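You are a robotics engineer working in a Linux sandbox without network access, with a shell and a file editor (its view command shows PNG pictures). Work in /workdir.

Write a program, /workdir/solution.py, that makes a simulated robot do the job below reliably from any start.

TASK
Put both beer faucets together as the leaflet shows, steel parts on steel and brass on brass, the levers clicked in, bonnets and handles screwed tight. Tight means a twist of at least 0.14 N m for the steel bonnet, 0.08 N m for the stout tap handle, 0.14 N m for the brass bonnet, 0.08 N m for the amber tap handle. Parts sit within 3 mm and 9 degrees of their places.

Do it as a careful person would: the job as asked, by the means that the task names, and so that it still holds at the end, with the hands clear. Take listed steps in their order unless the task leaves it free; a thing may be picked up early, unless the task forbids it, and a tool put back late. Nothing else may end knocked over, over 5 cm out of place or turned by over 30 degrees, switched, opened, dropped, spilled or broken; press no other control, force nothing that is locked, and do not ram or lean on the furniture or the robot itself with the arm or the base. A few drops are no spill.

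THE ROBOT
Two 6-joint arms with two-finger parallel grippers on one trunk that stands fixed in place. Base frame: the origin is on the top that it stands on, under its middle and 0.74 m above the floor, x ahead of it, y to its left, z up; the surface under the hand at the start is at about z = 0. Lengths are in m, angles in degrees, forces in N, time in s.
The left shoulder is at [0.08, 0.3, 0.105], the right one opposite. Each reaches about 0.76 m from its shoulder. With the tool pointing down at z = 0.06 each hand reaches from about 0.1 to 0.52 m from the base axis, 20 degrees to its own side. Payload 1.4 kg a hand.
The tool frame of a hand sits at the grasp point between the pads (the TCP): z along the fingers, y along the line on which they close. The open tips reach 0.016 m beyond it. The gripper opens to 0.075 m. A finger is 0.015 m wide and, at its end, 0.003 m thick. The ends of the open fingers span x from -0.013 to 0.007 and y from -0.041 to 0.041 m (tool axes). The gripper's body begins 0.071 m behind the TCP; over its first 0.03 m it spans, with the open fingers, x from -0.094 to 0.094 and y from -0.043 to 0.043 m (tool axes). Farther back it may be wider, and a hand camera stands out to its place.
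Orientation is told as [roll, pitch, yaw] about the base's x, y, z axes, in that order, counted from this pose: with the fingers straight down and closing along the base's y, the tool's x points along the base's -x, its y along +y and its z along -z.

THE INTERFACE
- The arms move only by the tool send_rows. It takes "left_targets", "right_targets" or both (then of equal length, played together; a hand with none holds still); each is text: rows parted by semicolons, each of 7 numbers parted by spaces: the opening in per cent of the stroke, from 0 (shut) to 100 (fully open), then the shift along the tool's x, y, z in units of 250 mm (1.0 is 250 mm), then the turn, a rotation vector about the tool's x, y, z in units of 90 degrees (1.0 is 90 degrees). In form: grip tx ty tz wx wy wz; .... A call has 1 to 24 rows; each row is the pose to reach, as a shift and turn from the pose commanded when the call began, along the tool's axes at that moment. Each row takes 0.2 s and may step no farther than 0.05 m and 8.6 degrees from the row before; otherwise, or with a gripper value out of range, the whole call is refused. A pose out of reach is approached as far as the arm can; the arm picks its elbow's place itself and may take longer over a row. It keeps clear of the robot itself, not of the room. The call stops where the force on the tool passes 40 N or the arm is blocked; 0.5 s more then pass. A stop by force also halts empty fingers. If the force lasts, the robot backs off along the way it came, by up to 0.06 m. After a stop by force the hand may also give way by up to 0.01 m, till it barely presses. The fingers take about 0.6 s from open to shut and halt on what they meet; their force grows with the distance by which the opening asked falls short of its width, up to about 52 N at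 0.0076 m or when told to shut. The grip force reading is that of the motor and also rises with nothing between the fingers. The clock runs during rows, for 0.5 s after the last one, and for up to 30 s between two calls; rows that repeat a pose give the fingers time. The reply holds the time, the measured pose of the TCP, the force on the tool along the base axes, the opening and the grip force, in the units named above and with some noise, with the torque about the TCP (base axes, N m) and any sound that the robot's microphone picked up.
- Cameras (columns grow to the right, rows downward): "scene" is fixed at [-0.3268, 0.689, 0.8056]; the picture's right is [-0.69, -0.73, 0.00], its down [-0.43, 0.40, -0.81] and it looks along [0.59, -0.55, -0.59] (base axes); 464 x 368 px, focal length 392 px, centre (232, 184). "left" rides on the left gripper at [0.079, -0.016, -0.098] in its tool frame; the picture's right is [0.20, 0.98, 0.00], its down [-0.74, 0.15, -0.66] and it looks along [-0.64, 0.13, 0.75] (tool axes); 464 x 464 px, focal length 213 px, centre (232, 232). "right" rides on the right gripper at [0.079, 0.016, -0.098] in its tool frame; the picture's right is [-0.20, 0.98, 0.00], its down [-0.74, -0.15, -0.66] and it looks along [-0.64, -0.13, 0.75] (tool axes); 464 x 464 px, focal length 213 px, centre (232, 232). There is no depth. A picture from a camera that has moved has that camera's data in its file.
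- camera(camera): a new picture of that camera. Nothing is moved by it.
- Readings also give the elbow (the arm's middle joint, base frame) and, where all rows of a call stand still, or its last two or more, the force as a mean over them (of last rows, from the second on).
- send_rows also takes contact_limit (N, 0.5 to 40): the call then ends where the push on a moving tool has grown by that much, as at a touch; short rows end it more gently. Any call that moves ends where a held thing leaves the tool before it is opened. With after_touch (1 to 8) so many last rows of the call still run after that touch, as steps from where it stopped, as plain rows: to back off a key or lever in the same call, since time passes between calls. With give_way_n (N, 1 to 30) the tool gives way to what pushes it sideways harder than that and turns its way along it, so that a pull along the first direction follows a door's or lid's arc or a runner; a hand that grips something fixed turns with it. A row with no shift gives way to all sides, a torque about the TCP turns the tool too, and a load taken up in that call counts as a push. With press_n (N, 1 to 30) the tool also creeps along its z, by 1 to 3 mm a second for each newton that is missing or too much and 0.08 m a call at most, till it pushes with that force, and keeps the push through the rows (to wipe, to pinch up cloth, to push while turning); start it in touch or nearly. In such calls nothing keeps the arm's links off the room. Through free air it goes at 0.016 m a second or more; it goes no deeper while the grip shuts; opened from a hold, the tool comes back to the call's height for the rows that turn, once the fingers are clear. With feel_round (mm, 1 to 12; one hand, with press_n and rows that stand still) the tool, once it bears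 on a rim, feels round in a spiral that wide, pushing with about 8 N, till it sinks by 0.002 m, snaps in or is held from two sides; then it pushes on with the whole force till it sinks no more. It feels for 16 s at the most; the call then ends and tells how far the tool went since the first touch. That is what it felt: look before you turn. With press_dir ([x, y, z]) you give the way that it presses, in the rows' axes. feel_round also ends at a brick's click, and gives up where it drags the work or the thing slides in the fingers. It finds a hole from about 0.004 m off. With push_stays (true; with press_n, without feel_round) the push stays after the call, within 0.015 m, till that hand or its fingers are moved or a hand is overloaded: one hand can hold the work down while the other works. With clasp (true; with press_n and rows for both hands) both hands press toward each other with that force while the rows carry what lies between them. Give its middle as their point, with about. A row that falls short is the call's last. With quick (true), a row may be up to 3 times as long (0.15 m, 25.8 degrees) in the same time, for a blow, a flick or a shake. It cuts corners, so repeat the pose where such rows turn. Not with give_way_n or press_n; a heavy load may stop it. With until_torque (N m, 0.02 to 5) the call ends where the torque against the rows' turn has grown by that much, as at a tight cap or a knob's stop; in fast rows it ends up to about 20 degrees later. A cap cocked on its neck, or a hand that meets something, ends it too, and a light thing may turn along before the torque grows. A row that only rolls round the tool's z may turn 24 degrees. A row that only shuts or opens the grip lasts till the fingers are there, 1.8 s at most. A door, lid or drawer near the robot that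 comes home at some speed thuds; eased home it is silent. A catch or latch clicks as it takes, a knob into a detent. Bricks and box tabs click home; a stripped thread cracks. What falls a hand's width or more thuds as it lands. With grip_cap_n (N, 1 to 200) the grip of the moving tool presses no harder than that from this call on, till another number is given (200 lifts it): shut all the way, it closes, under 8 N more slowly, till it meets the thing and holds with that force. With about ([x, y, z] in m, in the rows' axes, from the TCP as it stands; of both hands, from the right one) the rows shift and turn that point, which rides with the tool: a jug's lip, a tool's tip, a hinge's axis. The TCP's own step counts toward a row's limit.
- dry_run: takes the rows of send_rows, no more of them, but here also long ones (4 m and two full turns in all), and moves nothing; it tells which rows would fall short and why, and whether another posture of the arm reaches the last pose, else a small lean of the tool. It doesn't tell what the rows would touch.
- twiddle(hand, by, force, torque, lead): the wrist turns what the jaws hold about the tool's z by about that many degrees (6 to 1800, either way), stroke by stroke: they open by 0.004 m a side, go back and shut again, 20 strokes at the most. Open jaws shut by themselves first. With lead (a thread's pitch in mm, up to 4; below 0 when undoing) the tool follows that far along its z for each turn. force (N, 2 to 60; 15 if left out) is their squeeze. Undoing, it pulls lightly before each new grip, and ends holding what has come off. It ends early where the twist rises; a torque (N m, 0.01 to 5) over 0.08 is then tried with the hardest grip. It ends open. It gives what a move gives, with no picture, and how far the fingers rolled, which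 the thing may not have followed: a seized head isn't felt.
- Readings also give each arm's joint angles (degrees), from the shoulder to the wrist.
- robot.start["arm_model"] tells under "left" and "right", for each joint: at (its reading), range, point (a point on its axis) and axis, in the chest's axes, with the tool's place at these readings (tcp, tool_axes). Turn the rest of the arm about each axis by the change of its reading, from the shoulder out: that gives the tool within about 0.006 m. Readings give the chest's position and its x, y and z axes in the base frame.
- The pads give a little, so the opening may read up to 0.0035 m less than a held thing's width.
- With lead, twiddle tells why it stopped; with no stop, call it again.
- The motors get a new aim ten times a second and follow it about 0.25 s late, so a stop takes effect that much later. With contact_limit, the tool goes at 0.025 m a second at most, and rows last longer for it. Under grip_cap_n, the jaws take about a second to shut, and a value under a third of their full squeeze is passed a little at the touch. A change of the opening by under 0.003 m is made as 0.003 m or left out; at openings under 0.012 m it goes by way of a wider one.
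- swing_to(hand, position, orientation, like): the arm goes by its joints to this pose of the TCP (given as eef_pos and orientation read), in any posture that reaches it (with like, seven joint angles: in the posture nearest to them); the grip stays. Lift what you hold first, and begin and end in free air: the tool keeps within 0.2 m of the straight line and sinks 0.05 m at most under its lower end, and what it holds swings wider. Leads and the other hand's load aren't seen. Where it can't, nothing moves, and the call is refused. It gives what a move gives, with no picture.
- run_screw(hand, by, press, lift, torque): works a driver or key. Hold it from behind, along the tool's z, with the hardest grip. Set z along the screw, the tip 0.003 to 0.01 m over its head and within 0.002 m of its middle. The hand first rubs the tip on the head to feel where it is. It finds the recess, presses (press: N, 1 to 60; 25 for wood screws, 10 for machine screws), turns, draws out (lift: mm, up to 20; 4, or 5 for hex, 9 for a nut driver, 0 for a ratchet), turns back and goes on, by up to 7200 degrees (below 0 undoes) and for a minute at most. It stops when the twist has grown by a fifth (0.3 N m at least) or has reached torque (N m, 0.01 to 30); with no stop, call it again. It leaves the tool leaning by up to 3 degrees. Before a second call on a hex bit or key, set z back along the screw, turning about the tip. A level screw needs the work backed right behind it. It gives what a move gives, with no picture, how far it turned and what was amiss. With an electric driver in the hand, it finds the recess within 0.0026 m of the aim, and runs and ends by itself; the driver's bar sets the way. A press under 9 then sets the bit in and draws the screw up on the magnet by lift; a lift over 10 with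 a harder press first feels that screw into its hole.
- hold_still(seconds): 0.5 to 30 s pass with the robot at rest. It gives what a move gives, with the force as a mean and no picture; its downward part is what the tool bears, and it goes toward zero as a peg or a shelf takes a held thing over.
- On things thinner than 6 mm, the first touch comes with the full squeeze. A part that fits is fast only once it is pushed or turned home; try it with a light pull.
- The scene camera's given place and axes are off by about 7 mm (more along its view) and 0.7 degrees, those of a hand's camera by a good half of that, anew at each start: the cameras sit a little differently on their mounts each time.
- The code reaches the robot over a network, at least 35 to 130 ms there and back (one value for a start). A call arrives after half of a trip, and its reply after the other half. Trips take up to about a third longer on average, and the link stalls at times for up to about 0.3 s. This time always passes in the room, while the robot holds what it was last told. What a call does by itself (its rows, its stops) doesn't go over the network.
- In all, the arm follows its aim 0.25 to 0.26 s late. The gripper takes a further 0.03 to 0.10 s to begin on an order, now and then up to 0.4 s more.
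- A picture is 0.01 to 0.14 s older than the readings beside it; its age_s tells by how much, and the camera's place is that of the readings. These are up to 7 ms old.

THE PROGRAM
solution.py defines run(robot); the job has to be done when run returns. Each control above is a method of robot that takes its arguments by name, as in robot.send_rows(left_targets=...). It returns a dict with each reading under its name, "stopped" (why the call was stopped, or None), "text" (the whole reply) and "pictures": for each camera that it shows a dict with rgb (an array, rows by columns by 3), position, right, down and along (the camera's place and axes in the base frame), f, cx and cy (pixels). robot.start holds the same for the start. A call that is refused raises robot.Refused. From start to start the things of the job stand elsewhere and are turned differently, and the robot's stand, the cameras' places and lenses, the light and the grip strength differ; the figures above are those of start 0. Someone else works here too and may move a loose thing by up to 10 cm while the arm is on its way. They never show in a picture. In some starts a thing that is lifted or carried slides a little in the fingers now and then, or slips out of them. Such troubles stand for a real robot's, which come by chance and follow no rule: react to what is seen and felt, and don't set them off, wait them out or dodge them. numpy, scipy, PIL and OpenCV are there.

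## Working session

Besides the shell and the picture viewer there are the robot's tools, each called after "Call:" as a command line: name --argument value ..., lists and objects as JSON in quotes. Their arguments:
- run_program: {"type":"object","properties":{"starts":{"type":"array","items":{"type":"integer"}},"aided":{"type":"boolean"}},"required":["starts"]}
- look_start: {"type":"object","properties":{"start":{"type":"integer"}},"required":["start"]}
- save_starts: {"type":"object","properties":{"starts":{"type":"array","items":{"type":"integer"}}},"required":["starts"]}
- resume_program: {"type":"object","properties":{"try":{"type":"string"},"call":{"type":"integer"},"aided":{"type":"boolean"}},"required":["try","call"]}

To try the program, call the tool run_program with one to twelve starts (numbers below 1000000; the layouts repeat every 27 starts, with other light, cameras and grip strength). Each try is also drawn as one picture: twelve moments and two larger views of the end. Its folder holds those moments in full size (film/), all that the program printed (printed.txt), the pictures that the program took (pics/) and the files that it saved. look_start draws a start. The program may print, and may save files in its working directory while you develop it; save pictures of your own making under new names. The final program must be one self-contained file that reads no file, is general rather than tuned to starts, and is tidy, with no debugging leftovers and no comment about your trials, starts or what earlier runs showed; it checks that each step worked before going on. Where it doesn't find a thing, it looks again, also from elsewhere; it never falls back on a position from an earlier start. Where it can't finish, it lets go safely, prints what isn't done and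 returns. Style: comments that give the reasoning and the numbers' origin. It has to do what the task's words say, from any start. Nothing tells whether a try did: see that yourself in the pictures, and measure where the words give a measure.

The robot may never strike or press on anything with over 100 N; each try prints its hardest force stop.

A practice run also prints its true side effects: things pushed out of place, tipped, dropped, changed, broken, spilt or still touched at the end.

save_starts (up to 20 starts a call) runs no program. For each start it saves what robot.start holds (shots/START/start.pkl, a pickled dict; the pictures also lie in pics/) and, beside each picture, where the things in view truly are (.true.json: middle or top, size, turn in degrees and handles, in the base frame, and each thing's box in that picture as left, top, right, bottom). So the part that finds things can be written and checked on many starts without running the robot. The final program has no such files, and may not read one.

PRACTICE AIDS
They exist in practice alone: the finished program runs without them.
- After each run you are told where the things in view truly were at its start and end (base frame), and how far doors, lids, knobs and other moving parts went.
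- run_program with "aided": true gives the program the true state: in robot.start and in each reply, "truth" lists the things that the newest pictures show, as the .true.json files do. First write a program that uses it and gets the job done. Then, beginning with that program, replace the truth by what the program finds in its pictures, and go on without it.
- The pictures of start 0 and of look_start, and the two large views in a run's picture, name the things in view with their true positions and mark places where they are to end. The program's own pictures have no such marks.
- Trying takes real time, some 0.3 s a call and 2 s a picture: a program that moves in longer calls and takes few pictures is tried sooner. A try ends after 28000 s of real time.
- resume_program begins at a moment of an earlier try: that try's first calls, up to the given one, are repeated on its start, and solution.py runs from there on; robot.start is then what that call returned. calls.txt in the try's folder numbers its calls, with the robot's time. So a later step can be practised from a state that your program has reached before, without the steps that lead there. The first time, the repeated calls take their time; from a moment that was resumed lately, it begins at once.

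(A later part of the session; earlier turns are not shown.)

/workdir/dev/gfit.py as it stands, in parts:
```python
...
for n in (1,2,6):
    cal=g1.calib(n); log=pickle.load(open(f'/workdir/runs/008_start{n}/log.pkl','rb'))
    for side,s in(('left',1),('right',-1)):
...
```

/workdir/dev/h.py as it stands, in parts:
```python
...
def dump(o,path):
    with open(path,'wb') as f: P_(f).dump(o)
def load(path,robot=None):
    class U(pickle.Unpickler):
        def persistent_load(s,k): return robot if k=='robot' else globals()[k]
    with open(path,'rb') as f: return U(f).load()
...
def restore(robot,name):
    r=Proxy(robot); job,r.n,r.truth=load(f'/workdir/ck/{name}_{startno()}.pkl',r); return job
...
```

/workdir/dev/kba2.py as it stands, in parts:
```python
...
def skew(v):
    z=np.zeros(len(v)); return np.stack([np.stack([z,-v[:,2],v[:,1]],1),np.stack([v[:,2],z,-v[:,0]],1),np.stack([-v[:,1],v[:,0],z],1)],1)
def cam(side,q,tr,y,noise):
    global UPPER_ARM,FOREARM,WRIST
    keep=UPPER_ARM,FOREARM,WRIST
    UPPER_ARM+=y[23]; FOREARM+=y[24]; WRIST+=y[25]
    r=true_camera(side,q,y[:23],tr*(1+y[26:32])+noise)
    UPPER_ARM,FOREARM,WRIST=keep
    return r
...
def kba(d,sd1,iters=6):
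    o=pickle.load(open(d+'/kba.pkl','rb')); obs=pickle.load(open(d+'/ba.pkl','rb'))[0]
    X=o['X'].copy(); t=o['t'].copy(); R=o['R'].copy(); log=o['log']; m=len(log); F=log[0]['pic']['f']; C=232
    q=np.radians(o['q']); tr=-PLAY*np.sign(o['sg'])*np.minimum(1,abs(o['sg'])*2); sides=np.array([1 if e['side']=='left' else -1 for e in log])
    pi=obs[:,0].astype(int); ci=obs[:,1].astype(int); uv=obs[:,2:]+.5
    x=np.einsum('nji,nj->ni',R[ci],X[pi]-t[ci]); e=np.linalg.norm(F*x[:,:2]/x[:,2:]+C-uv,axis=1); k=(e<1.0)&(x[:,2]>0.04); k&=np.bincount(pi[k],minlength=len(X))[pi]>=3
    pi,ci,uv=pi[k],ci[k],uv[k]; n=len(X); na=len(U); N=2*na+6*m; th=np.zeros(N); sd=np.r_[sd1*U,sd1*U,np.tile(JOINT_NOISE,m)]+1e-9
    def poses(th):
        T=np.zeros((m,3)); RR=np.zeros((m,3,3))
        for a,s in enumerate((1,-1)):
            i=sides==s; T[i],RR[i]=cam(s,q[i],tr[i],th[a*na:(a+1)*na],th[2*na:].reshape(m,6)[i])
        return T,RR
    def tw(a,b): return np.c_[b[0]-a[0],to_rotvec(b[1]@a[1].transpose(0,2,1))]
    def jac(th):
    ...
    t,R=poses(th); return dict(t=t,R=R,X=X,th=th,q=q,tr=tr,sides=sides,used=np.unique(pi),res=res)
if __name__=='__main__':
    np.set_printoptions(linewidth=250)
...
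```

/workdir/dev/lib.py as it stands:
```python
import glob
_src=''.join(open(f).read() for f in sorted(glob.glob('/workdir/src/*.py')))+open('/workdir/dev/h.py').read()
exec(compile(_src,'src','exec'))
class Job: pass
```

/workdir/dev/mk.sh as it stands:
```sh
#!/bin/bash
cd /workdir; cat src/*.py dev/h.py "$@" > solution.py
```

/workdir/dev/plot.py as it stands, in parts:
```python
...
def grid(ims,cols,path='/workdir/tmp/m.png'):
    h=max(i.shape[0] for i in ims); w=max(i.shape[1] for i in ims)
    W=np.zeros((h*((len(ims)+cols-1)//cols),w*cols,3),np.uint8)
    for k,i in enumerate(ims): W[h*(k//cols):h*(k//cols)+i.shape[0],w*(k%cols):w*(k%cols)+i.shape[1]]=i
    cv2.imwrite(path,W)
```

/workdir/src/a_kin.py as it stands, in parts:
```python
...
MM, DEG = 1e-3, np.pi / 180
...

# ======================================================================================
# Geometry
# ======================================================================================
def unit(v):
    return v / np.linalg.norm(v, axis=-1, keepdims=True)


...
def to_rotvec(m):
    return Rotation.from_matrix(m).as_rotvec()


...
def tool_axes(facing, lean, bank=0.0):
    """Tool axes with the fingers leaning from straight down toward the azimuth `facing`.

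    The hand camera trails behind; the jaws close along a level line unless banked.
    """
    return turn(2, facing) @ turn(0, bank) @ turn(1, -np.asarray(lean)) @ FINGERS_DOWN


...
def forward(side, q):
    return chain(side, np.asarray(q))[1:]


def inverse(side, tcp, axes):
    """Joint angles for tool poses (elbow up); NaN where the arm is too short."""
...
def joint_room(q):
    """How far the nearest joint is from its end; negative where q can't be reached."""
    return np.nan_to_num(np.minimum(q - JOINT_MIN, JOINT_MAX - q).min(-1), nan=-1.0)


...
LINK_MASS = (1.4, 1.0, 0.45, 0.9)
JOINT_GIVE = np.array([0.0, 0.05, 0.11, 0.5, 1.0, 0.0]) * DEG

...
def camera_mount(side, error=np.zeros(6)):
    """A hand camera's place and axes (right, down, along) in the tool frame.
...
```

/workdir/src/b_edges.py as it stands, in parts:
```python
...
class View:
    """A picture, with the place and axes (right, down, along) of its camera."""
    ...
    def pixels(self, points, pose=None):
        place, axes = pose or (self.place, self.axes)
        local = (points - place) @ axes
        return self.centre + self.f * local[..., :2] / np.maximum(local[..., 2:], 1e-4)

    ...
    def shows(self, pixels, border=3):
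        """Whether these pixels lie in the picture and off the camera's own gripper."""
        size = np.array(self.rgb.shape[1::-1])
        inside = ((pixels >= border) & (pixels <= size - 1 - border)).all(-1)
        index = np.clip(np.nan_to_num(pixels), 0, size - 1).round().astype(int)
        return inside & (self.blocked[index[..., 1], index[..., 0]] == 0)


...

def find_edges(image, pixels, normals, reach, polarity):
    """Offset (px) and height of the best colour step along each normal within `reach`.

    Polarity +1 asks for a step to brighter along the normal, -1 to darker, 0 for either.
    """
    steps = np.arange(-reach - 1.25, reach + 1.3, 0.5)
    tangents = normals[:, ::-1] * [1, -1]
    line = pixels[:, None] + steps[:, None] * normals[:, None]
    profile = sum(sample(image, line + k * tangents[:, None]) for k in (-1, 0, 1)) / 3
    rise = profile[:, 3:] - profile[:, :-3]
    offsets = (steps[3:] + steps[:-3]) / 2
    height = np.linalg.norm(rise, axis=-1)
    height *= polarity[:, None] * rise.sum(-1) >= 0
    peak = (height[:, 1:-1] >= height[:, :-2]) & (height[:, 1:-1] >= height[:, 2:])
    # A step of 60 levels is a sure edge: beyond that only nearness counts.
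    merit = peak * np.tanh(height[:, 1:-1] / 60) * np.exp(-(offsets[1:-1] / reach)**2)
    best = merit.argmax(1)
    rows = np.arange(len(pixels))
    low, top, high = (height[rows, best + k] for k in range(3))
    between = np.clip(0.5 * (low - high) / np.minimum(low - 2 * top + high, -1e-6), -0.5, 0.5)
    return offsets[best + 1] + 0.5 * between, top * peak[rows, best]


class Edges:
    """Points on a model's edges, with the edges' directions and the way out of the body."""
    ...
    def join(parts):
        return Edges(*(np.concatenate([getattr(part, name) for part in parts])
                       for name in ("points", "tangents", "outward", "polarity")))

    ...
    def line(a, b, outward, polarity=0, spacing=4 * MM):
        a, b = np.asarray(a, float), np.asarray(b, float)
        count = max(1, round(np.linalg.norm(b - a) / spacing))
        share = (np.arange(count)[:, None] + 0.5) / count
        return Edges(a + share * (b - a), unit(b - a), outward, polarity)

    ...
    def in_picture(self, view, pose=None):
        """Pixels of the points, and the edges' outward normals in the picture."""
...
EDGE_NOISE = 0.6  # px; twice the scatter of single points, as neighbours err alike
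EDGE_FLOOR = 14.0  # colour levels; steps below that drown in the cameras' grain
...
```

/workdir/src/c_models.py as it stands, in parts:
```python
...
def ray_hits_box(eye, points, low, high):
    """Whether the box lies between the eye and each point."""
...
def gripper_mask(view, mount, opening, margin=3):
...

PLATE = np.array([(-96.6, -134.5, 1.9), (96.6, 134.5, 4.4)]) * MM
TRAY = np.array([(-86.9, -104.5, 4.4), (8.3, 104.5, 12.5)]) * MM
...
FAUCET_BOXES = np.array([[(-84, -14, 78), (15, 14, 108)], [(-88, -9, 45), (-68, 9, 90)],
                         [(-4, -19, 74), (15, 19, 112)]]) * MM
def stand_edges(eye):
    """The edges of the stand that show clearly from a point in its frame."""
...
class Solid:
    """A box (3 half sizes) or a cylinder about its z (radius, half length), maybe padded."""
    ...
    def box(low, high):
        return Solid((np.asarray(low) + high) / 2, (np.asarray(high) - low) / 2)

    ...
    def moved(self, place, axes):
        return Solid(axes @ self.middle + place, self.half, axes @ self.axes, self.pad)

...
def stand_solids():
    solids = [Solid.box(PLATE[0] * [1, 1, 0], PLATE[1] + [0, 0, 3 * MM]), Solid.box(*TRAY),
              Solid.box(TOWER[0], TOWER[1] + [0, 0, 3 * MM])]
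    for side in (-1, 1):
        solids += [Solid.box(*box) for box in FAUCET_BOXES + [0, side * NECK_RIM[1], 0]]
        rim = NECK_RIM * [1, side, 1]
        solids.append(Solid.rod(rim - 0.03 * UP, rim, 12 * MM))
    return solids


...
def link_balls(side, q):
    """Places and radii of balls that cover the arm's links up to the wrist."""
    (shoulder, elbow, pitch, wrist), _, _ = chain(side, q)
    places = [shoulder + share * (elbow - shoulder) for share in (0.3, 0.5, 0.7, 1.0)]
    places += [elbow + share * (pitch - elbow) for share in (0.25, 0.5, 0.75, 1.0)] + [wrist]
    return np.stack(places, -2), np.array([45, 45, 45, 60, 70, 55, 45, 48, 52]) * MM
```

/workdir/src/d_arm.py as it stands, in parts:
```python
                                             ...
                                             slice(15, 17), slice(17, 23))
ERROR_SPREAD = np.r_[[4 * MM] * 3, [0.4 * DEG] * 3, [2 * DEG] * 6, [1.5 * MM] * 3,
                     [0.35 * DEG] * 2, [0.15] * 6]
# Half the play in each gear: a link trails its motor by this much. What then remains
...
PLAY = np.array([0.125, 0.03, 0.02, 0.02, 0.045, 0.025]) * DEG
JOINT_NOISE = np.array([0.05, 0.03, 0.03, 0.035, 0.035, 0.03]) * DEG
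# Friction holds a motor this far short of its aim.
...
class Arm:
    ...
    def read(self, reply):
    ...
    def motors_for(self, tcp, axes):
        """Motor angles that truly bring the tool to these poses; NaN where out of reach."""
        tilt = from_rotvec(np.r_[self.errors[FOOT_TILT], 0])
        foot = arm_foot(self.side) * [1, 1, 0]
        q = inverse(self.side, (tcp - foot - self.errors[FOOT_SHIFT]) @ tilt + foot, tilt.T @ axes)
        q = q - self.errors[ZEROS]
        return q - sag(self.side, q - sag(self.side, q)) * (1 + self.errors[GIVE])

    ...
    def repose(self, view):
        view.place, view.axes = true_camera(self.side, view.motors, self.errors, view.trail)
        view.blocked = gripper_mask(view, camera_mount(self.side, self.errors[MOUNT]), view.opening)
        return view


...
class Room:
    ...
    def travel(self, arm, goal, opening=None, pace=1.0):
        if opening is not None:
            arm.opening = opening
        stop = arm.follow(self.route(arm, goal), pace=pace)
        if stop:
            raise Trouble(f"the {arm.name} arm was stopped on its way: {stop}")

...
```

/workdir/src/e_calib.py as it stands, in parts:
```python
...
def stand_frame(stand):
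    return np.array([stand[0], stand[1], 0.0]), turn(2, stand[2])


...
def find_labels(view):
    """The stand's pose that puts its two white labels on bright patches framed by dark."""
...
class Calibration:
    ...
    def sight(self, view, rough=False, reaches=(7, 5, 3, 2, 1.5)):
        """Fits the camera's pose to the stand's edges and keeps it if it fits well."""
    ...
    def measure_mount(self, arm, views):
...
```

```bash
cd /workdir; python3 - <<'E'
exec(open('/workdir/dev/lib.py').read())
from dev.plot import grid
S,V,stand,errs,mounts=pickle.load(open('runs/009_start6/cal.pkl','rb'))
ims=[]
for k in (3,6,9,15,19,22):
    d,pose,inf=S[k]; v=View.__new__(View); v.__dict__=d
    z=2.4; im=cv2.resize((255*(v.rgb/255)**0.6).astype(np.uint8)[...,::-1],None,fx=z,fy=z,interpolation=cv2.INTER_CUBIC)
    e=stand_edges(pose[0]); p=v.pixels(e.points,pose); p=p[v.shows(p)]
    for a in p: cv2.circle(im,tuple(((a+.5)*z*16-8).astype(int)),14,(0,0,255),-1,cv2.LINE_AA,4)
    c=p.mean(0)*z; x0=int(np.clip(c[0]-330,0,464*z-660)); ims.append(im[:560,x0:x0+660])
grid(ims,3)
E
```

```text
(no output)
```

View /workdir/tmp/m.png

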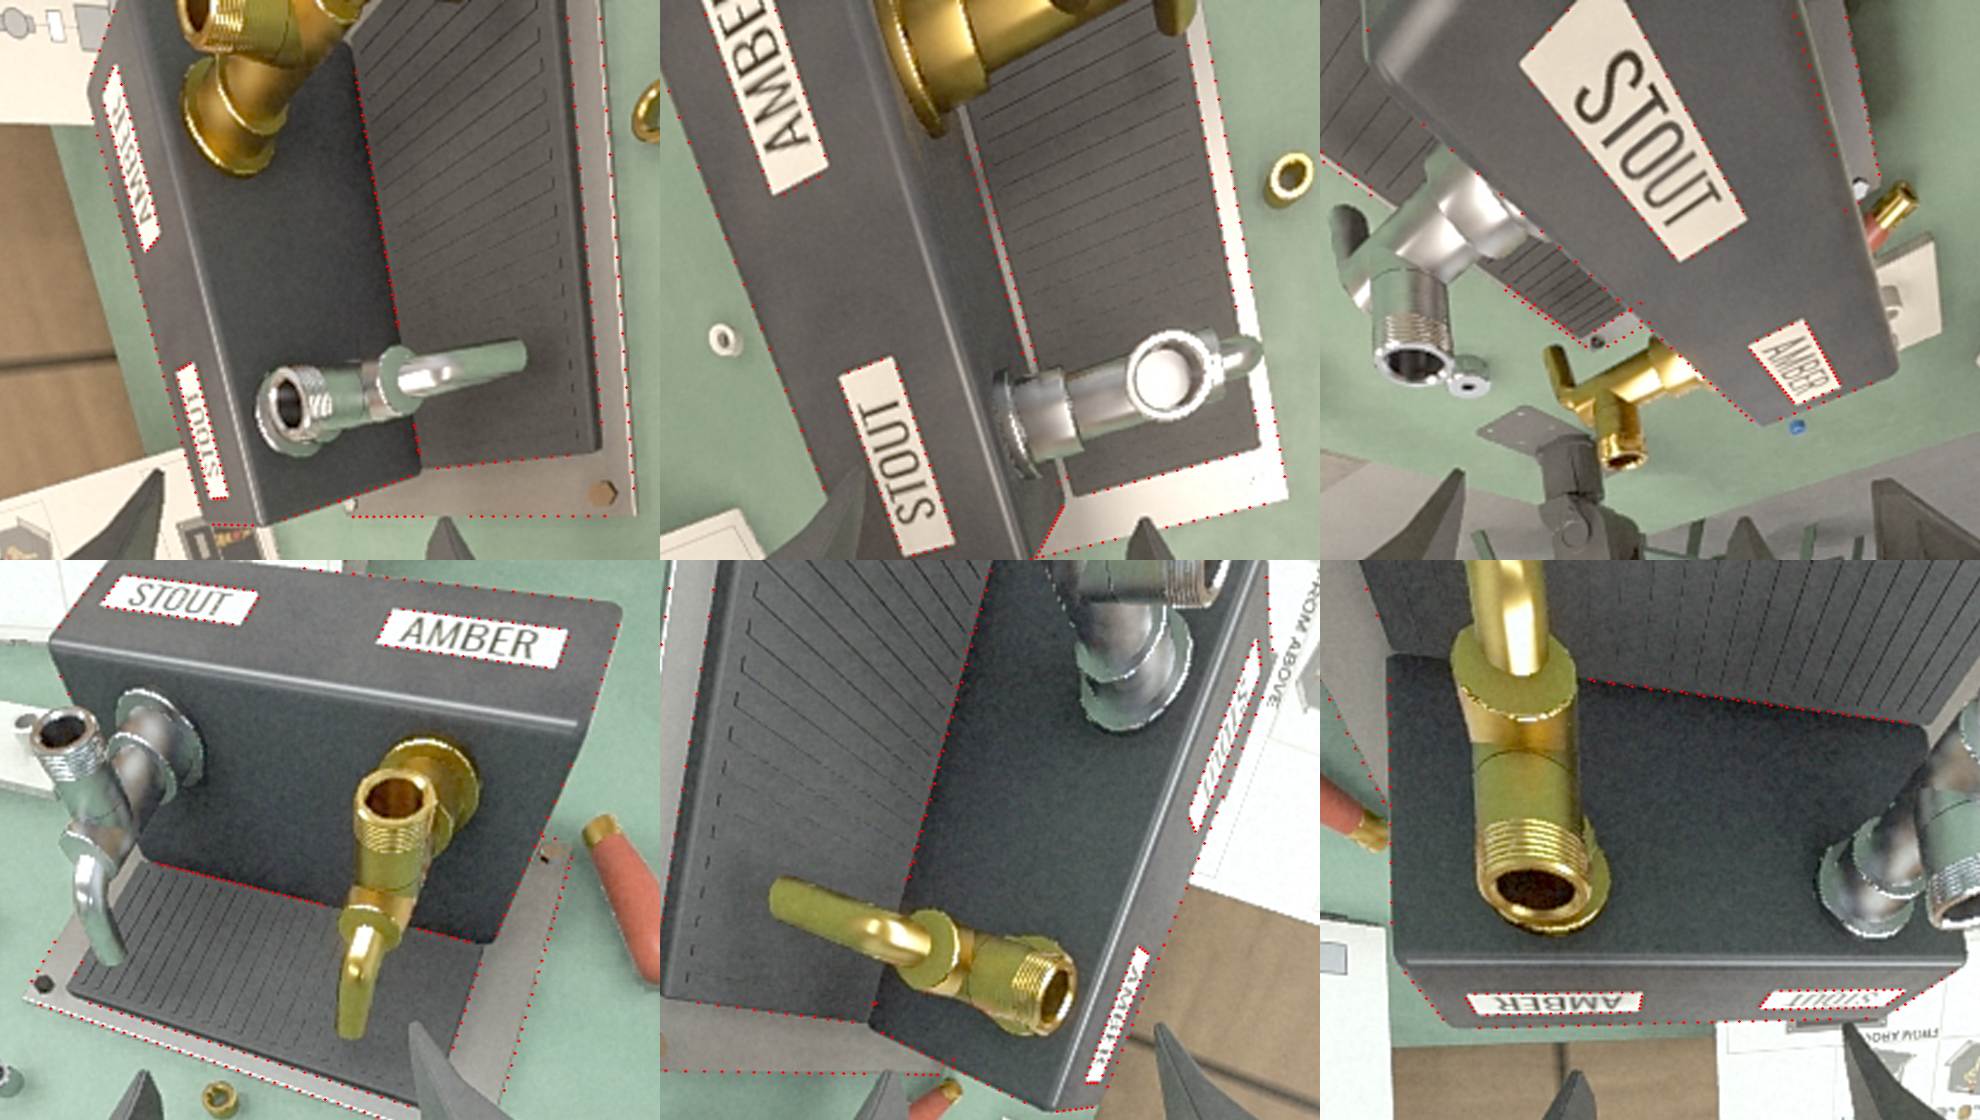

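```bash
cd /workdir; cat > dev/sba.py <<'E'
exec(open('/workdir/dev/kba2.py').read().split("if __name__")[0])
D0=dict(px=96.6,py=134.7,pzn=3.0,pzf=4.2,pxn=0,tx0=-87,tx1=8.3,ty=104.7,tz0=4,tz=12.5,tr=1.5,wx0=13,wx1=83,wy=110,wz=121,wr=6,lx=48,ly=59.8,lz=121.2,lw=10.4,ll=32.5,bias=0)
KEY=list(D0); DSD=np.array([3.]*len(KEY)); DSD[KEY.index('bias')]=0.5
def rounded(eye,low,high,r,pol,tag,spacing=7*MM,skip=(),trim=6*MM):
    out=[]; low=np.array(low)+r; high=np.array(high)-r
    for k in range(3):
        i,j=(k+1)%3,(k+2)%3
        if high[k]-low[k]<0.03: continue
        for si in(-1,1):
            for sj in(-1,1):
                a=low.copy(); a[i]=high[i] if si>0 else low[i]; a[j]=high[j] if sj>0 else low[j]
                w=eye-a; w[k]=0; d=np.linalg.norm(w); w/=d; t=np.cross(np.eye(3)[k],w); t*=np.sign(t[i]*si+t[j]*sj)
                n=t*np.sqrt(1-(r/d)**2)+w*r/d
                s=np.zeros(3); s[i]=si; s[j]=sj
                ok=min(n[i]*si,n[j]*sj)>0.05 and tuple(s) not in skip
                a=a+r*n; b=a.copy(); b[k]=high[k]-trim; a[k]+=trim
                cnt={0:12,1:28,2:13}[k] if tag!='w' or k else 6
                sh=(np.arange(cnt)[:,None]+.5)/cnt
                out.append((Edges(a+sh*(b-a),np.eye(3)[k],n,pol),ok,tag+'%+d%+d%+d'%tuple(s)))
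    return out
def model(eye,x):
    d={k:v*MM for k,v in zip(KEY,x)}; out=[]
    half=np.array([d['px'],d['py']])
    for ax in(0,1):
        for s in(-1,1):
            near=s*eye[ax]>[0.0966,0.1347][ax]; a=np.r_[-half+8*MM,d['pzn'] if near else d['pzf']]; b=np.r_[half-8*MM,a[2]]; a[ax]=b[ax]=s*(half[ax]+near*d['pxn'])
            cnt=(34,24)[ax]; sh=(np.arange(cnt)[:,None]+.5)/cnt
            out.append((Edges(a+sh*(b-a),np.eye(3)[1-ax],s*np.eye(3)[ax],0),True,'p'+'fn'[int(near)]))
    out+=rounded(eye,(d['tx0'],-d['ty'],d['tz0']),(d['tx1'],d['ty'],d['tz']),d['tr'],1,'t',skip=[(1,0,1),(1,0,-1)])
    out+=rounded(eye,(d['wx0'],-d['wy'],d['tz0']),(d['wx1'],d['wy'],d['wz']),d['wr'],1,'w',skip=[(-1,0,-1),(1,0,-1),(0,1,-1),(0,-1,-1)])
    H=np.array([d['lw'],d['ll'],0])
    for side in(-1,1):
        for ax in(0,1):
            for s in(-1,1):
                m=np.array([d['lx'],side*d['ly'],d['lz']]); m[ax]+=s*H[ax]; e=np.eye(3)[1-ax]; cnt=(15,4)[ax]; sh=(np.arange(cnt)[:,None]+.5)/cnt*2-1
                out.append((Edges(m+sh*e*(H[1-ax]-2*MM),e,s*np.eye(3)[ax],-1),eye[2]>0.15,'l'))
    return Edges.join([o[0] for o in out]),np.concatenate([[o[1]]*len(o[0].points) for o in out]),np.concatenate([[o[2]]*len(o[0].points) for o in out])
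def hidden(eye,P):
    h=ray_hits_box(eye,P,np.array([17,-106,0])*MM,np.array([79,106,117])*MM)
    for side in(-1,1):
        for low,high in [*FAUCET_BOXES,np.array([(-56,-15,100),(-27,15,132)])*MM]+np.array([0,side*.06,0]): h|=ray_hits_box(eye,P,low,high)
    return h
def sets():
    out=[]
    for s,st in((1,(.2755,-.046,.003)),(2,None),(6,(.2739,-.0547,-.03))):
        d=f'runs/005_start{s}'
        if not os.path.exists(d+'/k2.pkl'): pickle.dump(kba(d,np.r_[[4]*3,[.5]*3,[2]*6,[0]*5,[0,.5,.5,.5,.5,0],[0]*3,[0]*6]),open(d+'/k2.pkl','wb'))
        o=pickle.load(open(d+'/k2.pkl','rb')); log=pickle.load(open(d+'/log.pkl','rb')); V=[]
        for i,e in enumerate(log):
            v=View(e['pic']); v.rgb=v.rgb.astype(np.uint8); v.place,v.axes=o['t'][i],o['R'][i]; sd=o['sides'][i]
            v.blocked=gripper_mask(v,camera_mount(sd,o['th'][(sd<0)*32:][:6]),0.075); V.append(v)
        if st is None:
            r=[]
            for v in V:
                if v.place[2]>0.2 and v.shows(v.pixels(np.array([[.32,.1,.12],[.32,-.1,.12]]))).all():
                    w=copy.copy(v); w.rgb=v.rgb.astype(np.float32); r.append(find_labels(w))
            st=np.median(r,0); print(st)
        o.update(V=V,stand=np.array(st),name=d,obs=pickle.load(open(d+'/ba.pkl','rb'))[0]); out.append(o)
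    for f in sorted(glob.glob('runs/009_*/cal.pkl')):
        S,_,st,errs,mounts=pickle.load(open(f,'rb')); V=[]
        for d,_,_ in S: v=View.__new__(View); v.__dict__=d; v.rgb=v.rgb.astype(np.uint8); V.append(v)
        out.append(dict(V=V,stand=st,name=f,q=np.array([v.motors for v in V]),tr=np.array([v.trail for v in V]),sides=np.array([v.side for v in V]),th=np.r_[errs[1],[0]*9,errs[-1],[0]*9,np.zeros(6*len(V))],mounts=mounts))
    return out
def solve(SS,x,sd1,reaches,verbose=True):
    na=32; nd=len(KEY); x0=np.array(list(D0.values()),float)
    for reach in reaches:
        HH=np.diag(DSD**-2); gg=-(x-x0)/DSD**2; back=[]; stats={}
        for o in SS:
            m=len(o['V']); N=2*na+6*m; th=o['th']; sides=o['sides']; sd=np.r_[sd1*U,sd1*U,np.tile(JOINT_NOISE,m)]+1e-7
            def poses(th):
                T=np.zeros((m,3)); RR=np.zeros((m,3,3))
                for a,s in enumerate((1,-1)):
                    i=sides==s; T[i],RR[i]=cam(s,o['q'][i],o['tr'][i],th[a*na:(a+1)*na],th[2*na:].reshape(m,6)[i])
                return T,RR
            tw=lambda a,b: np.c_[b[0]-a[0],to_rotvec(b[1]@a[1].transpose(0,2,1))]
            t,R=p0=poses(th); D=np.zeros((m,6,N))
            for j in range(2*na): e=np.zeros(N); e[j]=1e-6; D[:,:,j]=tw(p0,poses(th+e))/1e-6
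            for j in range(6): e=np.zeros(N); e[2*na+j::6]=1e-6; D[np.arange(m),:,2*na+j+6*np.arange(m)]=tw(p0,poses(th+e))/1e-6
            M=6*m+3+nd; H=np.zeros((M,M)); g=np.zeros(M); sp_,sR=stand_frame(o['stand'])
            for i,v in enumerate(o['V']):
                eye=(t[i]-sp_)@sR; E,ok,tag=model(eye,x); ok=ok&~hidden(eye,E.points); W=E.moved(sp_,sR); pose=(t[i],R[i])
                px,nn=W.in_picture(v,pose); ok&=v.shows(px)&((W.points-t[i])@R[i][:,2]>0.03)
                if ok.sum()<40: continue
                px,nn,P,pol=px[ok],nn[ok],W.points[ok],E.polarity[ok]; b=-pol*x[-1]
                gap,h=find_edges(v.rgb.astype(np.float32),px+nn*b[:,None],nn,reach,pol)
                if (abs(gap)<max(1,reach/2)).mean()<0.5: continue
                G=np.stack([((v.pixels(P+1e-6*e,pose)-px)*nn).sum(1)/1e-6 for e in np.eye(3)],1)
                Jd=np.stack([((model(eye,x+1e-3*e)[0].points-E.points)[ok]@sR.T*G).sum(1)/1e-3 for e in np.eye(nd)],1); Jd[:,-1]=-pol
                J=np.c_[-G,-np.cross(P-t[i],G),G[:,:2],np.cross(P-sp_,G)[:,2],Jd]
                w=np.clip(h/EDGE_FLOOR-.5,0,1)/EDGE_NOISE**2/(1+(gap/max(0.7,reach/3))**2)**2
                ix=np.r_[6*i+np.arange(6),6*m+np.arange(3+nd)]; H[np.ix_(ix,ix)]+=J.T@(J*w[:,None]); g[ix]+=J.T@(w*gap)
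                for k in np.unique(tag[ok]):
                    s=(tag[ok]==k)&(h>EDGE_FLOOR)
                    if s.sum()>4: stats.setdefault(k,[]).append((np.median(gap[s]),s.sum()))
            if 'obs' in o:
                X=o['X']; obs=o['obs']; F=o['V'][0].f; pi=obs[:,0].astype(int); ci=obs[:,1].astype(int); uv=obs[:,2:]+.5; n=len(X)
                xx=np.einsum('nji,nj->ni',R[ci],X[pi]-t[ci]); z=np.maximum(xx[:,2],0.02); u=xx[:,:2]/z[:,None]; r=F*u+232-uv; e=np.linalg.norm(r,axis=1)
                w=np.isin(pi,o['used'])*(xx[:,2]>0.04)/(1+(e/.6)**2)**2/0.35**2
                Jx=np.zeros((len(z),2,3)); Jx[:,0,0]=Jx[:,1,1]=F/z; Jx[:,:,2]=-F*u/z[:,None]
                JX=Jx@R[ci].transpose(0,2,1); Jc=np.concatenate([-JX,JX@skew(X[pi]-t[ci])],2); sw=np.sqrt(w)[:,None,None]; rows=np.arange(2*len(z)).reshape(-1,2,1)
                mk=lambda J,cols,N: sp.csr_matrix(((J*sw).ravel(),(np.broadcast_to(rows,J.shape).ravel(),np.broadcast_to(cols,J.shape).ravel())),shape=(2*len(z),N))
                A=mk(Jc,(ci*6)[:,None,None]+np.arange(6),6*m); B=mk(JX,(pi*3)[:,None,None]+np.arange(3),3*n); rr=(r*sw[:,:,0]).ravel()
                V=np.zeros((n,3,3)); np.add.at(V,pi,(JX*sw).transpose(0,2,1)@(JX*sw)); V+=np.eye(3)*(1/0.3**2)
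                Vi=sp.bsr_matrix((np.linalg.inv(V),np.arange(n),np.arange(n+1))).tocsr(); Wm=A.T@B
                H[:6*m,:6*m]+=(A.T@A-Wm@Vi@Wm.T).toarray(); g[:6*m]+=-A.T@rr+Wm@(Vi@(B.T@rr)); sift=(Vi,B.T@rr,Wm)
            else: sift=None
            T=np.zeros((M,N+3+nd)); T[:6*m,:N]=D.reshape(6*m,N); T[6*m:,N:]=np.eye(3+nd)
            H=T.T@H@T; g=T.T@g; H[:N,:N]+=np.diag(sd**-2); g[:N]-=th/sd**2; L=N+3
            for a,s in enumerate((1,-1)):
                if 'mounts' in o and USE_MOUNT:
                    mu,wt=o['mounts'][s]; k=slice(a*na,a*na+6); H[k,k]+=wt.T@wt; g[k]+=wt.T@wt@(mu-th[k])
            Hi=np.linalg.inv(H[:L,:L]); HH+=H[L:,L:]-H[L:,:L]@Hi@H[:L,L:]; gg+=g[L:]-H[L:,:L]@Hi@g[:L]
            back.append((Hi@g[:L],Hi@H[:L,L:],T[:6*m,:N],sift)); o['sd']=np.sqrt(np.diag(Hi))[:na]; o['t'],o['R']=t,R
        dx=np.linalg.solve(HH,gg); x=x+dx
        for o,(a,b,T,sift) in zip(SS,back):
            d=a-b@dx; o['th']=o['th']+d[:-3]; o['stand']=o['stand']+d[-3:]
            if sift: o['X']=o['X']+(sift[0]@(-sift[1]-sift[2].T@(T@d[:-3]))).reshape(-1,3)
    print(' '.join('%s=%.2f(%.2f)'%z for z in zip(KEY,x,np.sqrt(np.diag(np.linalg.inv(HH))))))
    print(' '.join('%s:%d %.2f/%.2f'%(k,len(v),np.median(np.array(v)[:,0]),1.48*np.median(abs(np.array(v)[:,0]-np.median(np.array(v)[:,0])))) for k,v in sorted(stats.items())))
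    for o in SS:
        print(o['name'],o['stand']/[MM,MM,DEG],'noise',(o['th'][64:].reshape(-1,6)/JOINT_NOISE).std(0))
        if verbose:
            for a in(0,1): print('  ',(o['th'][a*32:a*32+32]/U)[sd1>0])
    return x
USE_MOUNT=True
if __name__=='__main__':
    np.set_printoptions(linewidth=250)
    SS=sets(); x=np.array(list(D0.values()),float)
    x=solve(SS,x,np.r_[[4]*3,[.5]*3,[2]*6,[3]*3,[1,1],[0,.2,.2,.2,.2,0],[0]*9],[6,4,3,2,1.5,1.5])
    dump((x,[{k:v for k,v in o.items() if k in('th','stand','X')} for o in SS]),'tmp/sba.pkl')
E
time python3 dev/sba.py 2>&1 | tail -23
```

```text
   [ 2.38  0.24 -1.74 -0.12  0.13 -0.    1.2  -0.38 -0.04 -2.32  0.34 -0.24 -0.19 -0.01 -0.21 -0.07]
   [ 6.05  4.5  -8.97  0.18 -0.31  0.03 -2.48 -0.45 -0.1   2.09 -2.15  2.4  -0.09 -0.13  0.32  0.04]
 sd [0.17 1.03 0.18 0.02 0.02 0.47 0.09 0.05 0.17 0.05 0.02 0.47 0.09 0.28 0.09 0.07]
px=97.23(0.03) py=134.51(0.04) pzn=3.53(0.70) pzf=4.30(0.71) pxn=0.08(0.03) tx0=-87.80(0.03) tx1=8.30(3.00) ty=105.11(0.04) tz0=4.48(0.71) tz=14.85(0.71) tr=2.33(0.16) wx0=12.89(0.04) wx1=81.69(0.04) wy=109.53(0.04) wz=122.40(0.71) wr=4.92(0.11) lx=47.33(0.04) ly=59.99(0.03) lz=123.12(0.70) lw=10.01(0.01) ll=32.01(0.02) bias=0.34(0.01)
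l:259 0.01/0.08 pf:368 0.01/0.14 pn:346 -0.01/0.12 t+0+1+1:71 -0.03/0.12 t+0+1-1:150 -0.04/0.07 t+0-1+1:74 0.03/0.12 t+0-1-1:145 0.06/0.15 t-1+0+1:223 -0.01/0.17 t-1+0-1:82 0.02/0.08 w+0+1+1:66 -0.06/0.24 w+0-1+1:77 -0.04/0.18 w+1+0+1:237 0.00/0.10 w+1+1+0:117 0.03/0.10 w+1-1+0:120 0.09/0.19 w-1+0+1:46 0.06/0.49 w-1+1+0:52 -0.09/0.26 w-1-1+0:59 -0.21/0.29
runs/005_start1 [275.53 -45.84   0.26] noise [0.85 0.5  0.55 0.87 0.81 0.43]
   [ 4.08 -2.92 -1.73 -0.12 -0.71  0.25 -0.41  0.62 -1.1   1.11 -0.27 -2.75  0.03  1.21 -2.83  0.08 -0.97 -0.22  0.05 -0.13  0.09]
   [ 3.23  2.26 -0.5  -0.   -0.01  0.09 -0.21  0.12 -0.39 -0.1  -1.91  2.39 -0.04 -1.18  0.63 -0.22 -0.61 -0.19  0.03 -0.06 -0.01]
runs/005_start2 [272.47  51.64  -0.12] noise [1.05 0.41 0.58 0.82 0.72 0.39]
   [ 3.24  1.97 -1.99  0.19 -0.01 -0.15  0.3   0.08  0.07  0.1   0.88  1.12 -0.2   1.29 -1.59 -0.01 -1.04 -0.04 -0.07  0.04 -0.02]
   [ 0.38 -2.01  2.44 -0.03  0.01  0.15 -0.68  0.75  0.04  0.31 -2.02  1.31  0.21 -1.3  -0.07  0.02 -1.6   0.02  0.03  0.06 -0.09]
runs/005_start6 [274.7  -54.12  -1.5 ] noise [0.74 0.47 0.54 0.81 0.6  0.39]
   [ 2.5   0.38 -1.76 -0.13  0.14 -0.01  1.65 -0.37  0.03 -2.33  0.3  -0.19 -0.78  1.65  0.9  -0.   -0.39 -0.17 -0.05 -0.21  0.05]
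   [ 6.13  4.35 -8.87  0.15 -0.36  0.03 -2.38 -0.48 -0.22  2.2  -2.14  2.36  0.78 -1.73 -1.39  0.13 -0.26  0.03 -0.01  0.24 -0.  ]
runs/009_start0/cal.pkl [282.09  49.62  -0.22] noise [1.46 0.8  1.14 0.85 0.89 0.37]
   [-1.98  0.93 -3.53  0.21  0.13  0.03  0.25  0.17  0.5  -2.67  0.79 -2.85 -0.07 -3.44  1.32  0.05 -1.35  0.09 -0.23 -0.12 -0.27]
   [ 0.16 -2.51  2.2   0.28  0.24 -0.07 -0.07 -0.03 -0.2  -1.    1.32 -0.75  0.07  3.44  0.05  0.11 -0.76  0.21 -0.23 -0.5  -0.18]
runs/009_start1/cal.pkl [275.51 -45.77   0.17] noise [1.38 0.71 0.96 0.85 0.87 0.33]
   [ 4.02 -2.53 -1.43 -0.16 -0.67  0.29 -0.39  0.67 -0.78  0.89 -0.24 -2.71  0.04  1.24 -1.69 -0.05 -1.1  -0.04 -0.1  -0.24  0.08]
   [ 3.2   2.89 -0.71 -0.01  0.08  0.23 -0.22 -0.09 -0.48  0.05 -1.91  2.34 -0.04 -1.24 -0.47 -0.29 -0.64  0.34 -0.16 -0.41 -0.17]
runs/009_start6/cal.pkl [274.46 -53.95  -1.5 ] noise [1.24 0.73 1.07 0.91 1.   0.43]
   [ 2.46  1.12 -1.76 -0.16  0.17  0.26  1.64 -0.38  0.21 -2.44  0.29  0.17 -0.85  1.82  1.44 -0.   -0.48 -0.07 -0.17 -0.38 -0.08]
   [ 4.96  4.27 -8.15  0.14 -0.28 -0.03 -2.31 -0.54 -0.35  2.5  -2.23  2.41  0.85 -1.82 -3.1  -0.01 -0.34  0.86 -0.42 -0.58 -0.13]
real	1m28.580s
user	1m32.889s
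sys	0m0.794s
```

```bash
cd /workdir; python3 - <<'E'
import re
s=open('src/c_models.py').read()
a=s.index('PLATE = np.array'); b=s.index('# ======================================================================================\n# Obstacles')
new='''PLATE = np.array([(-97.2, -134.5, 0.0), (97.2, 134.5, 4.0)]) * MM
PLATE_NEAR_EDGE = 3.2 * MM  # its sides mirror the mat, so a near edge shows at this height
TRAY, TRAY_ROUND = np.array([(-87.8, -105.1, 4.2), (8.3, 105.1, 14.5)]) * MM, 2.3 * MM
TOWER, TOWER_ROUND = np.array([(12.9, -109.5, 4.2), (81.7, 109.5, 122.1)]) * MM, 4.9 * MM
LABEL_MIDDLE, LABEL_HALF = np.array([47.3, 60.0, 122.8]) * MM, np.array([10.0, 32.0]) * MM
NECK_RIM = np.array([-42.3, 60.0, 131.0]) * MM
FAUCET_BOXES = np.array([[(-84, -14, 78), (15, 14, 110)], [(-88, -9, 45), (-68, 9, 90)],
                         [(-4, -19, 74), (15, 19, 114)]]) * MM


def box_outline(eye, box, rounding, skip):
    """The outline of a dark box with rounded edges. `skip` names edges by their way out."""
    low, high = box[0] + rounding, box[1] - rounding
    parts = []
    for along in np.eye(3)[high - low > 0.03]:
        for signs in ((-1, -1), (-1, 1), (1, -1), (1, 1)):
            out = np.insert(signs, along.argmax(), 0)
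            corner = np.where(out > 0, high, low)
            to_eye = (eye - corner) * (1 - along)
            across = unit(np.cross(along, to_eye))
            normal = np.sign(across @ out) * across + rounding * to_eye / (to_eye @ to_eye)
            if (normal * out + along).min() > 0.05 and not skip(out):
                start = corner + rounding * normal
                parts.append(Edges.line(start + 6 * MM * along,
                                        start + (high - low - 6 * MM) * along, normal, 1, 7 * MM))
    return parts


def stand_edges(eye):
    """The edges of the stand that show clearly from a point in its frame."""
    # Where tray and tower meet, dark lies on dark and the edge is unsure.
    parts = box_outline(eye, TRAY, TRAY_ROUND, lambda out: out[0] > 0)
    parts += box_outline(eye, TOWER, TOWER_ROUND, lambda out: out[2] < 0)
    for across, along in (np.eye(3)[:2], np.eye(3)[1::-1]):
        for out in (-across, across):
            middle = out * PLATE[1]
            middle[2] = PLATE_NEAR_EDGE if (eye - middle) @ out > 0 else PLATE[1, 2]
            reach = along * (PLATE[1] - 8 * MM)
            parts.append(Edges.line(middle - reach, middle + reach, out, 0, 7 * MM))
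            for side in (-1, 1) if eye[2] > 0.15 else ():
                middle = LABEL_MIDDLE * [1, side, 1] + out * (LABEL_HALF @ across[:2])
                reach = along * (LABEL_HALF @ along[:2] - 2 * MM)
                parts.append(Edges.line(middle - reach, middle + reach, out, -1))
    edges = Edges.join(parts)
    hidden = ray_hits_box(eye, edges.points, TOWER[0] + 4 * MM, TOWER[1] - 4 * MM)
    neck = np.array([(-57, -15, 100), (-27, 15, 133)]) * MM
    for side in (-1, 1):
        for low, high in [*FAUCET_BOXES, neck] + np.array([0, side * NECK_RIM[1], 0]):
            hidden |= ray_hits_box(eye, edges.points, low, high)
    return edges[~hidden]


'''
s=s[:a]+new+s[b:]
s=s.replace("Solid.box(PLATE[0] * [1, 1, 0], PLATE[1] + [0, 0, 3 * MM]), Solid.box(*TRAY),\n              Solid.box(TOWER[0], TOWER[1] + [0, 0, 3 * MM])]","Solid.box(*PLATE), Solid.box(*TRAY), Solid.box(*TOWER)]")
open('src/c_models.py','w').write(s)
s=open('src/b_edges.py').read()
s=s.replace('''    rise = profile[:, 3:] - profile[:, :-3]
''','''    rise = profile[:, 3:] - profile[:, :-3]
''').replace('''    return offsets[best + 1] + 0.5 * between, top * peak[rows, best]''','''    glare = GLARE * rise[rows, best + 1].sum(-1) / np.maximum(np.sqrt(3) * top, 1e-6)
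    return offsets[best + 1] + 0.5 * between + glare, top * peak[rows, best]''').replace('''def find_edges(''','''GLARE = 0.34  # px by which blur shifts an edge to its darker side, as the pictures' gamma has it


def find_edges(''')
open('src/b_edges.py','w').write(s)
s=open('src/d_arm.py').read()
s=s.replace("[2 * DEG] * 6, [1.5 * MM] * 3,\n                     [0.35 * DEG] * 2, [0.15] * 6]","[2 * DEG] * 6, [2.5 * MM] * 3,\n                     [1 * DEG] * 2, [0.1] * 6]").replace("JOINT_GIVE = np.array([0.0, 0.05,","JOINT_GIVE = np.array([0.0, 0.045,")
s=s.replace("JOINT_NOISE = np.array([0.05, 0.03, 0.03, 0.035, 0.035, 0.03])","JOINT_NOISE = np.array([0.07, 0.025, 0.03, 0.035, 0.035, 0.025])")
open('src/d_arm.py','w').write(s)
E
sed -i 's/JOINT_GIVE = np.array(\[0.0, 0.05, 0.11, 0.5, 1.0, 0.0\])/JOINT_GIVE = np.array([0.0, 0.045, 0.11, 0.48, 1.0, 0.0])/' src/a_kin.py
python3 - <<'E'
exec(open('/workdir/dev/lib.py').read())
class R: pass
for s in (0,1):
  job,n,tr=load(f'ck/cal_{s}.pkl')
  for v,_,_ in job.cal.sightings: pass
  cal=job.cal; views=[v for v,_,_ in cal.sightings]; cal.sightings=[]
  for a in job.arms.values(): cal.measure_mount(a,[v for v in views if v.side==a.side])
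  for v in views: cal.sight(job.arms[v.side].repose(v),reaches=(4,3,2,1.5))
  f=cal.solve(); print(len(cal.sightings),2*f.cost,len(f.fun)-49,cal.stand/[MM,MM,DEG])
  for arm in job.arms.values(): print((arm.errors/np.r_[[MM]*3,[DEG]*9,[MM]*3,[DEG]*2,[1]*6]))
E
cat > dev/t3.py <<'E'
def run(robot):
    print({k:v for k,v in robot.start.items() if k not in('pictures','arm_model','truth')})
E
dev/mk.sh dev/t3.py
```

```text
23 284.6179142615442 150 [282.51  49.68  -0.22]
[-2.    0.66 -3.62  0.16  0.13 -0.04  0.24  0.2   0.33 -2.53  0.81 -2.99 -0.01 -3.67  0.75 -0.05 -1.24  0.    0.18 -0.12 -0.28 -0.14  0.  ]
[ 0.23 -2.37  2.14  0.33  0.24 -0.01 -0.1  -0.09 -0.23 -1.09  1.27 -0.96  0.01  3.63  0.06  0.12 -0.54 -0.   -0.   -0.05 -0.52 -0.02  0.  ]
24 286.20438657517775 156 [276.05 -45.97   0.15]
[ 4.17 -2.58 -1.83 -0.16 -0.68  0.31 -0.44  0.64 -1.02  1.06 -0.24 -2.79 -0.    1.08 -2.58  0.05 -0.93 -0.   -0.1  -0.07 -0.28  0.1   0.  ]
[ 3.25  3.41 -0.92  0.07 -0.    0.37 -0.32 -0.03 -0.58  0.09 -1.91  2.11 -0.   -1.06 -0.31 -0.32 -0.47 -0.    0.26 -0.02 -0.46 -0.25  0.  ]
```

Call:
resume_program --try "010_start0" --call 94

```text
start 0: the program ran to its end; ended at 179 s after 0 calls; force stops 0; side effects: none; picture: runs/011_start0/film.png
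truly, at the start (base frame, m): bearing cup middle [0.45, 0.145, 0.006], turned -171.0 degrees; lever seat middle [0.326, -0.376, 0.005], turned -149.0 degrees; steel lever middle [0.339, -0.099, 0.009], turned -74.0 degrees; steel bonnet middle [0.179, -0.209, 0.009], turned 149.0 degrees; stout tap handle middle [0.168, 0.202, 0.012], turned -19.0 degrees; brass lever middle [0.295, 0.218, 0.007], turned -65.0 degrees; brass bonnet middle [0.394, 0.18, 0.009], turned -73.0 degrees; amber tap handle middle [0.402, -0.305, 0.011], turned -30.0 degrees; drying board middle [0.36, 0.305, 0.014], turned -90.0 degrees; drying board middle [0.338, -0.228, 0.014], turned -76.0 degrees; faucet parts card middle [0.581, -0.264, 0.142], turned -99.0 degrees; leaflet middle [0.597, 0.41, 0.133], turned -77.0 degrees
truly, at the end (base frame, m): bearing cup middle [0.45, 0.145, 0.006], turned -171.0 degrees; lever seat middle [0.326, -0.376, 0.005], turned -149.0 degrees; steel bonnet middle [0.179, -0.209, 0.009], turned 149.0 degrees; stout tap handle middle [0.168, 0.202, 0.012], turned -19.0 degrees; brass lever middle [0.295, 0.218, 0.007], turned -65.0 degrees; brass bonnet middle [0.394, 0.18, 0.009], turned -73.0 degrees; amber tap handle middle [0.402, -0.305, 0.011], turned -30.0 degrees; drying board middle [0.338, -0.228, 0.014], turned -76.0 degrees; drying board middle [0.36, 0.305, 0.014], turned -90.0 degrees; faucet parts card middle [0.581, -0.264, 0.142], turned -99.0 degrees
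{'stopped': None, 'text': "time: 178.9\nleft_eef_pos: [0.139, 0.1768, 0.047]\nleft_orientation: [-7.2, -45.1, -109.9]\nleft_wrist_force: [-0.3, -0.6, 1.1]\nleft_torque: [0.01, -0.03, 0.03]\nleft_grip_width: 0.0751\nleft_grip_force: 0.1\nleft_joint angles: [21.2, -25.0, 0.0, 146.5, 67.4, 45.1, -95.5]\nleft_elbow: [-0.025, 0.3329, 0.3441]\nleft hand out of reach, approached as far as the arm can: row 1 (row 1: the arm would meet the robot's body; short by 0.03 m and 8.0 degrees)\nright_eef_pos: [0.2792, -0.3572, 0.1998]\nright_orientation: [1.3, -29.7, -12.1]\nright_wrist_force: [-0.8, 0.2, -2.1]\nright_torque: [0.0, -0.02, -0.07]\nright_grip_width: 0.0751\nright_grip_force: 0.1\nright_joint angles: [-16.4, -24.8, 0.0, 108.7, 66.6, 86.5, -3.8]\nright_elbow: [-0.027, -0.2742, 0.3451]\nleft joints allow a turn about the tool's z of: [0.0, -30.0]\nchest position: [-0.0, -0.0002, 0.105]\nchest axes: [[1.0, 0.0, 0.0], [0.0, 1.0, 0.0], [0.0, 0.0, 1.0]]", 'time': 178.9, 'left_eef_pos': [0.139, 0.1768, 0.047], 'left_orientation': [-7.2, -45.1, -109.9], 'left_wrist_force': [-0.3, -0.6, 1.1], 'left_torque': [0.01, -0.03, 0.03], 'left_grip_width': 0.0751, 'left_grip_force': 0.1, 'left_joint angles': [21.2, -25.0, 0.0, 146.5, 67.4, 45.1, -95.5], 'left_elbow': [-0.025, 0.3329, 0.3441], 'left hand out of reach, approached as far as the arm can': "row 1 (row 1: the arm would meet the robot's body; short by 0.03 m and 8.0 degrees)", 'right_eef_pos': [0.2792, -0.3572, 0.1998], 'right_orientation': [1.3, -29.7, -12.1], 'right_wrist_force': [-0.8, 0.2, -2.1], 'right_torque': [0.0, -0.02, -0.07], 'right_grip_width': 0.0751, 'right_grip_force': 0.1, 'right_joint angles': [-16.4, -24.8, 0.0, 108.7, 66.6, 86.5, -3.8], 'right_elbow': [-0.027, -0.2742, 0.3451], "left joints allow a turn about the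 tool's z of": [0.0, -30.0], 'chest position': [-0.0, -0.0002, 0.105], 'chest axes': [[1.0, 0.0, 0.0], [0.0, 1.0, 0.0], [0.0, 0.0, 1.0]]}
```

```bash
cd /workdir; cat > dev/t3.py <<'E'
def rows_for(arm,batch):
    origin, origin_axes = forward(arm.side, arm.aim); tcps, axes = forward(arm.side, batch)
    rows = np.c_[np.full(len(batch),100.),(tcps - origin) @ origin_axes / 0.25,to_rotvec(origin_axes.T @ axes) / (np.pi / 2)]
    return "; ".join(" ".join(f"{value:.6f}" for value in row) for row in rows)
def run(robot):
    job=restore(robot,'cal'); arm=job.arms[1]; rng=np.random.default_rng(1)
    for k in range(4):
        goal=np.array([[30,-25,165,60,50,-90],[100,-20,120,60,90,0],[50,60,60,0,90,0],[0,10,170,60,90,0]][k])*DEG
        t=time.time(); r=robot.dry_run(left_targets=rows_for(arm,np.linspace(arm.aim,goal,13)[1:])); print(time.time()-t,{k:v for k,v in r.items() if k!='text'})
E
dev/mk.sh dev/t_cal.py dev/t3.py
```

```text
(no output)
```

Call:
resume_program --try "010_start0" --call 60

```text
start 0: the program ran to its end; ended at 117 s after 4 calls; force stops 0; side effects: none; picture: runs/012_start0/film.png
truly, at the start (base frame, m): bearing cup middle [0.45, 0.145, 0.006], turned -171.0 degrees; lever seat middle [0.326, -0.376, 0.005], turned -149.0 degrees; steel lever middle [0.339, -0.099, 0.009], turned -74.0 degrees; steel bonnet middle [0.179, -0.209, 0.009], turned 149.0 degrees; stout tap handle middle [0.168, 0.202, 0.012], turned -19.0 degrees; brass lever middle [0.295, 0.218, 0.007], turned -65.0 degrees; brass bonnet middle [0.394, 0.18, 0.009], turned -73.0 degrees; amber tap handle middle [0.402, -0.305, 0.011], turned -30.0 degrees; drying board middle [0.36, 0.305, 0.014], turned -90.0 degrees; drying board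 middle [0.338, -0.228, 0.014], turned -76.0 degrees; faucet parts card middle [0.581, -0.264, 0.142], turned -99.0 degrees; leaflet middle [0.597, 0.41, 0.133], turned -77.0 degrees
truly, at the end (base frame, m): bearing cup middle [0.45, 0.145, 0.006], turned -171.0 degrees; lever seat middle [0.326, -0.376, 0.005], turned -149.0 degrees; steel bonnet middle [0.179, -0.209, 0.009], turned 149.0 degrees; stout tap handle middle [0.168, 0.202, 0.012], turned -19.0 degrees; brass lever middle [0.295, 0.218, 0.007], turned -65.0 degrees; brass bonnet middle [0.394, 0.18, 0.009], turned -73.0 degrees; amber tap handle middle [0.402, -0.305, 0.011], turned -30.0 degrees; drying board middle [0.36, 0.305, 0.014], turned -90.0 degrees; drying board middle [0.338, -0.228, 0.014], turned -76.0 degrees; faucet parts card middle [0.581, -0.264, 0.142], turned -99.0 degrees; leaflet middle [0.597, 0.41, 0.133], turned -77.0 degrees
0.1567237377166748 {'stopped': None, 'left hand would fall short': "row 9, 10, 11, 12 (row 9: the arm would meet the robot's body; short by 0.022 m and 8.0 degrees; no clear posture reaches the last pose from here)", 'pictures': {}}
0.10556888580322266 {'stopped': None, 'left hand would fall short': "row 12 (row 12: the arm would meet the robot's body; short by 0.014 m and 4.0 degrees; another posture of the arm reaches the last pose)", 'pictures': {}}
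0.09910774230957031 {'stopped': None, 'every row is in reach': '', 'pictures': {}}
0.13733577728271484 {'stopped': None, 'left hand would fall short': "row 6, 7, 8, 9, 10, 11, 12 (row 6: the arm would meet the robot's body; short by 0.037 m and 8.0 degrees; no clear posture reaches the last pose from here)", 'pictures': {}}
```

```bash
cd /workdir; cat > dev/t3.py <<'E'
import re
def rows_for(arm,batch):
    origin, origin_axes = forward(arm.side, arm.aim); tcps, axes = forward(arm.side, batch)
    rows = np.c_[np.full(len(batch),100.),(tcps - origin) @ origin_axes / 0.25,to_rotvec(origin_axes.T @ axes) / (np.pi / 2)]
    return "; ".join(" ".join(f"{value:.6f}" for value in row) for row in rows)
def run(robot):
    job=restore(robot,'cal'); arm=job.arms[1]; rng=np.random.default_rng(1); out=[]; other=job.arms[-1]
    for phase,count in enumerate((1200,250,250)):
        if phase==1: job.room.travel(other,other.motors_for(np.array([0.24,0.0,0.2]),tool_axes(1.0,40*DEG)))
        if phase==2: job.room.travel(other,other.motors_for(np.array([0.24,0.0,0.2]),tool_axes(0.2,60*DEG)))
        n=0
        while n<count:
            if phase==0: p=rng.uniform([-0.05,-0.15,0.01],[0.3,0.5,0.2])
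            else: p=rng.uniform([0.1,-0.25,0.1],[0.4,0.1,0.3])
            goal=inverse(1,p,tool_axes(rng.uniform(-np.pi,np.pi),rng.uniform(-50,75)*DEG,rng.uniform(-30,30)*DEG))
            if joint_room(goal)<2*DEG or abs(goal[4]-np.pi/2)>1.3: continue
            if phase==0 and link_balls(1,goal)[0][-1,0]>0.25 and p[0]>0.15 and rng.random()<0.8: continue
            path=np.linspace(arm.aim,goal,25)[1:]
            try: r=robot.dry_run(left_targets=rows_for(arm,path))
            except robot.Refused as e: print(e); continue
            out.append((phase,path,other.motors.copy(),r.get('left hand would fall short'))); n+=1
    pickle.dump(out,open('dry.pkl','wb'))
E
dev/mk.sh dev/t_cal.py dev/t3.py
```

```text
(no output)
```

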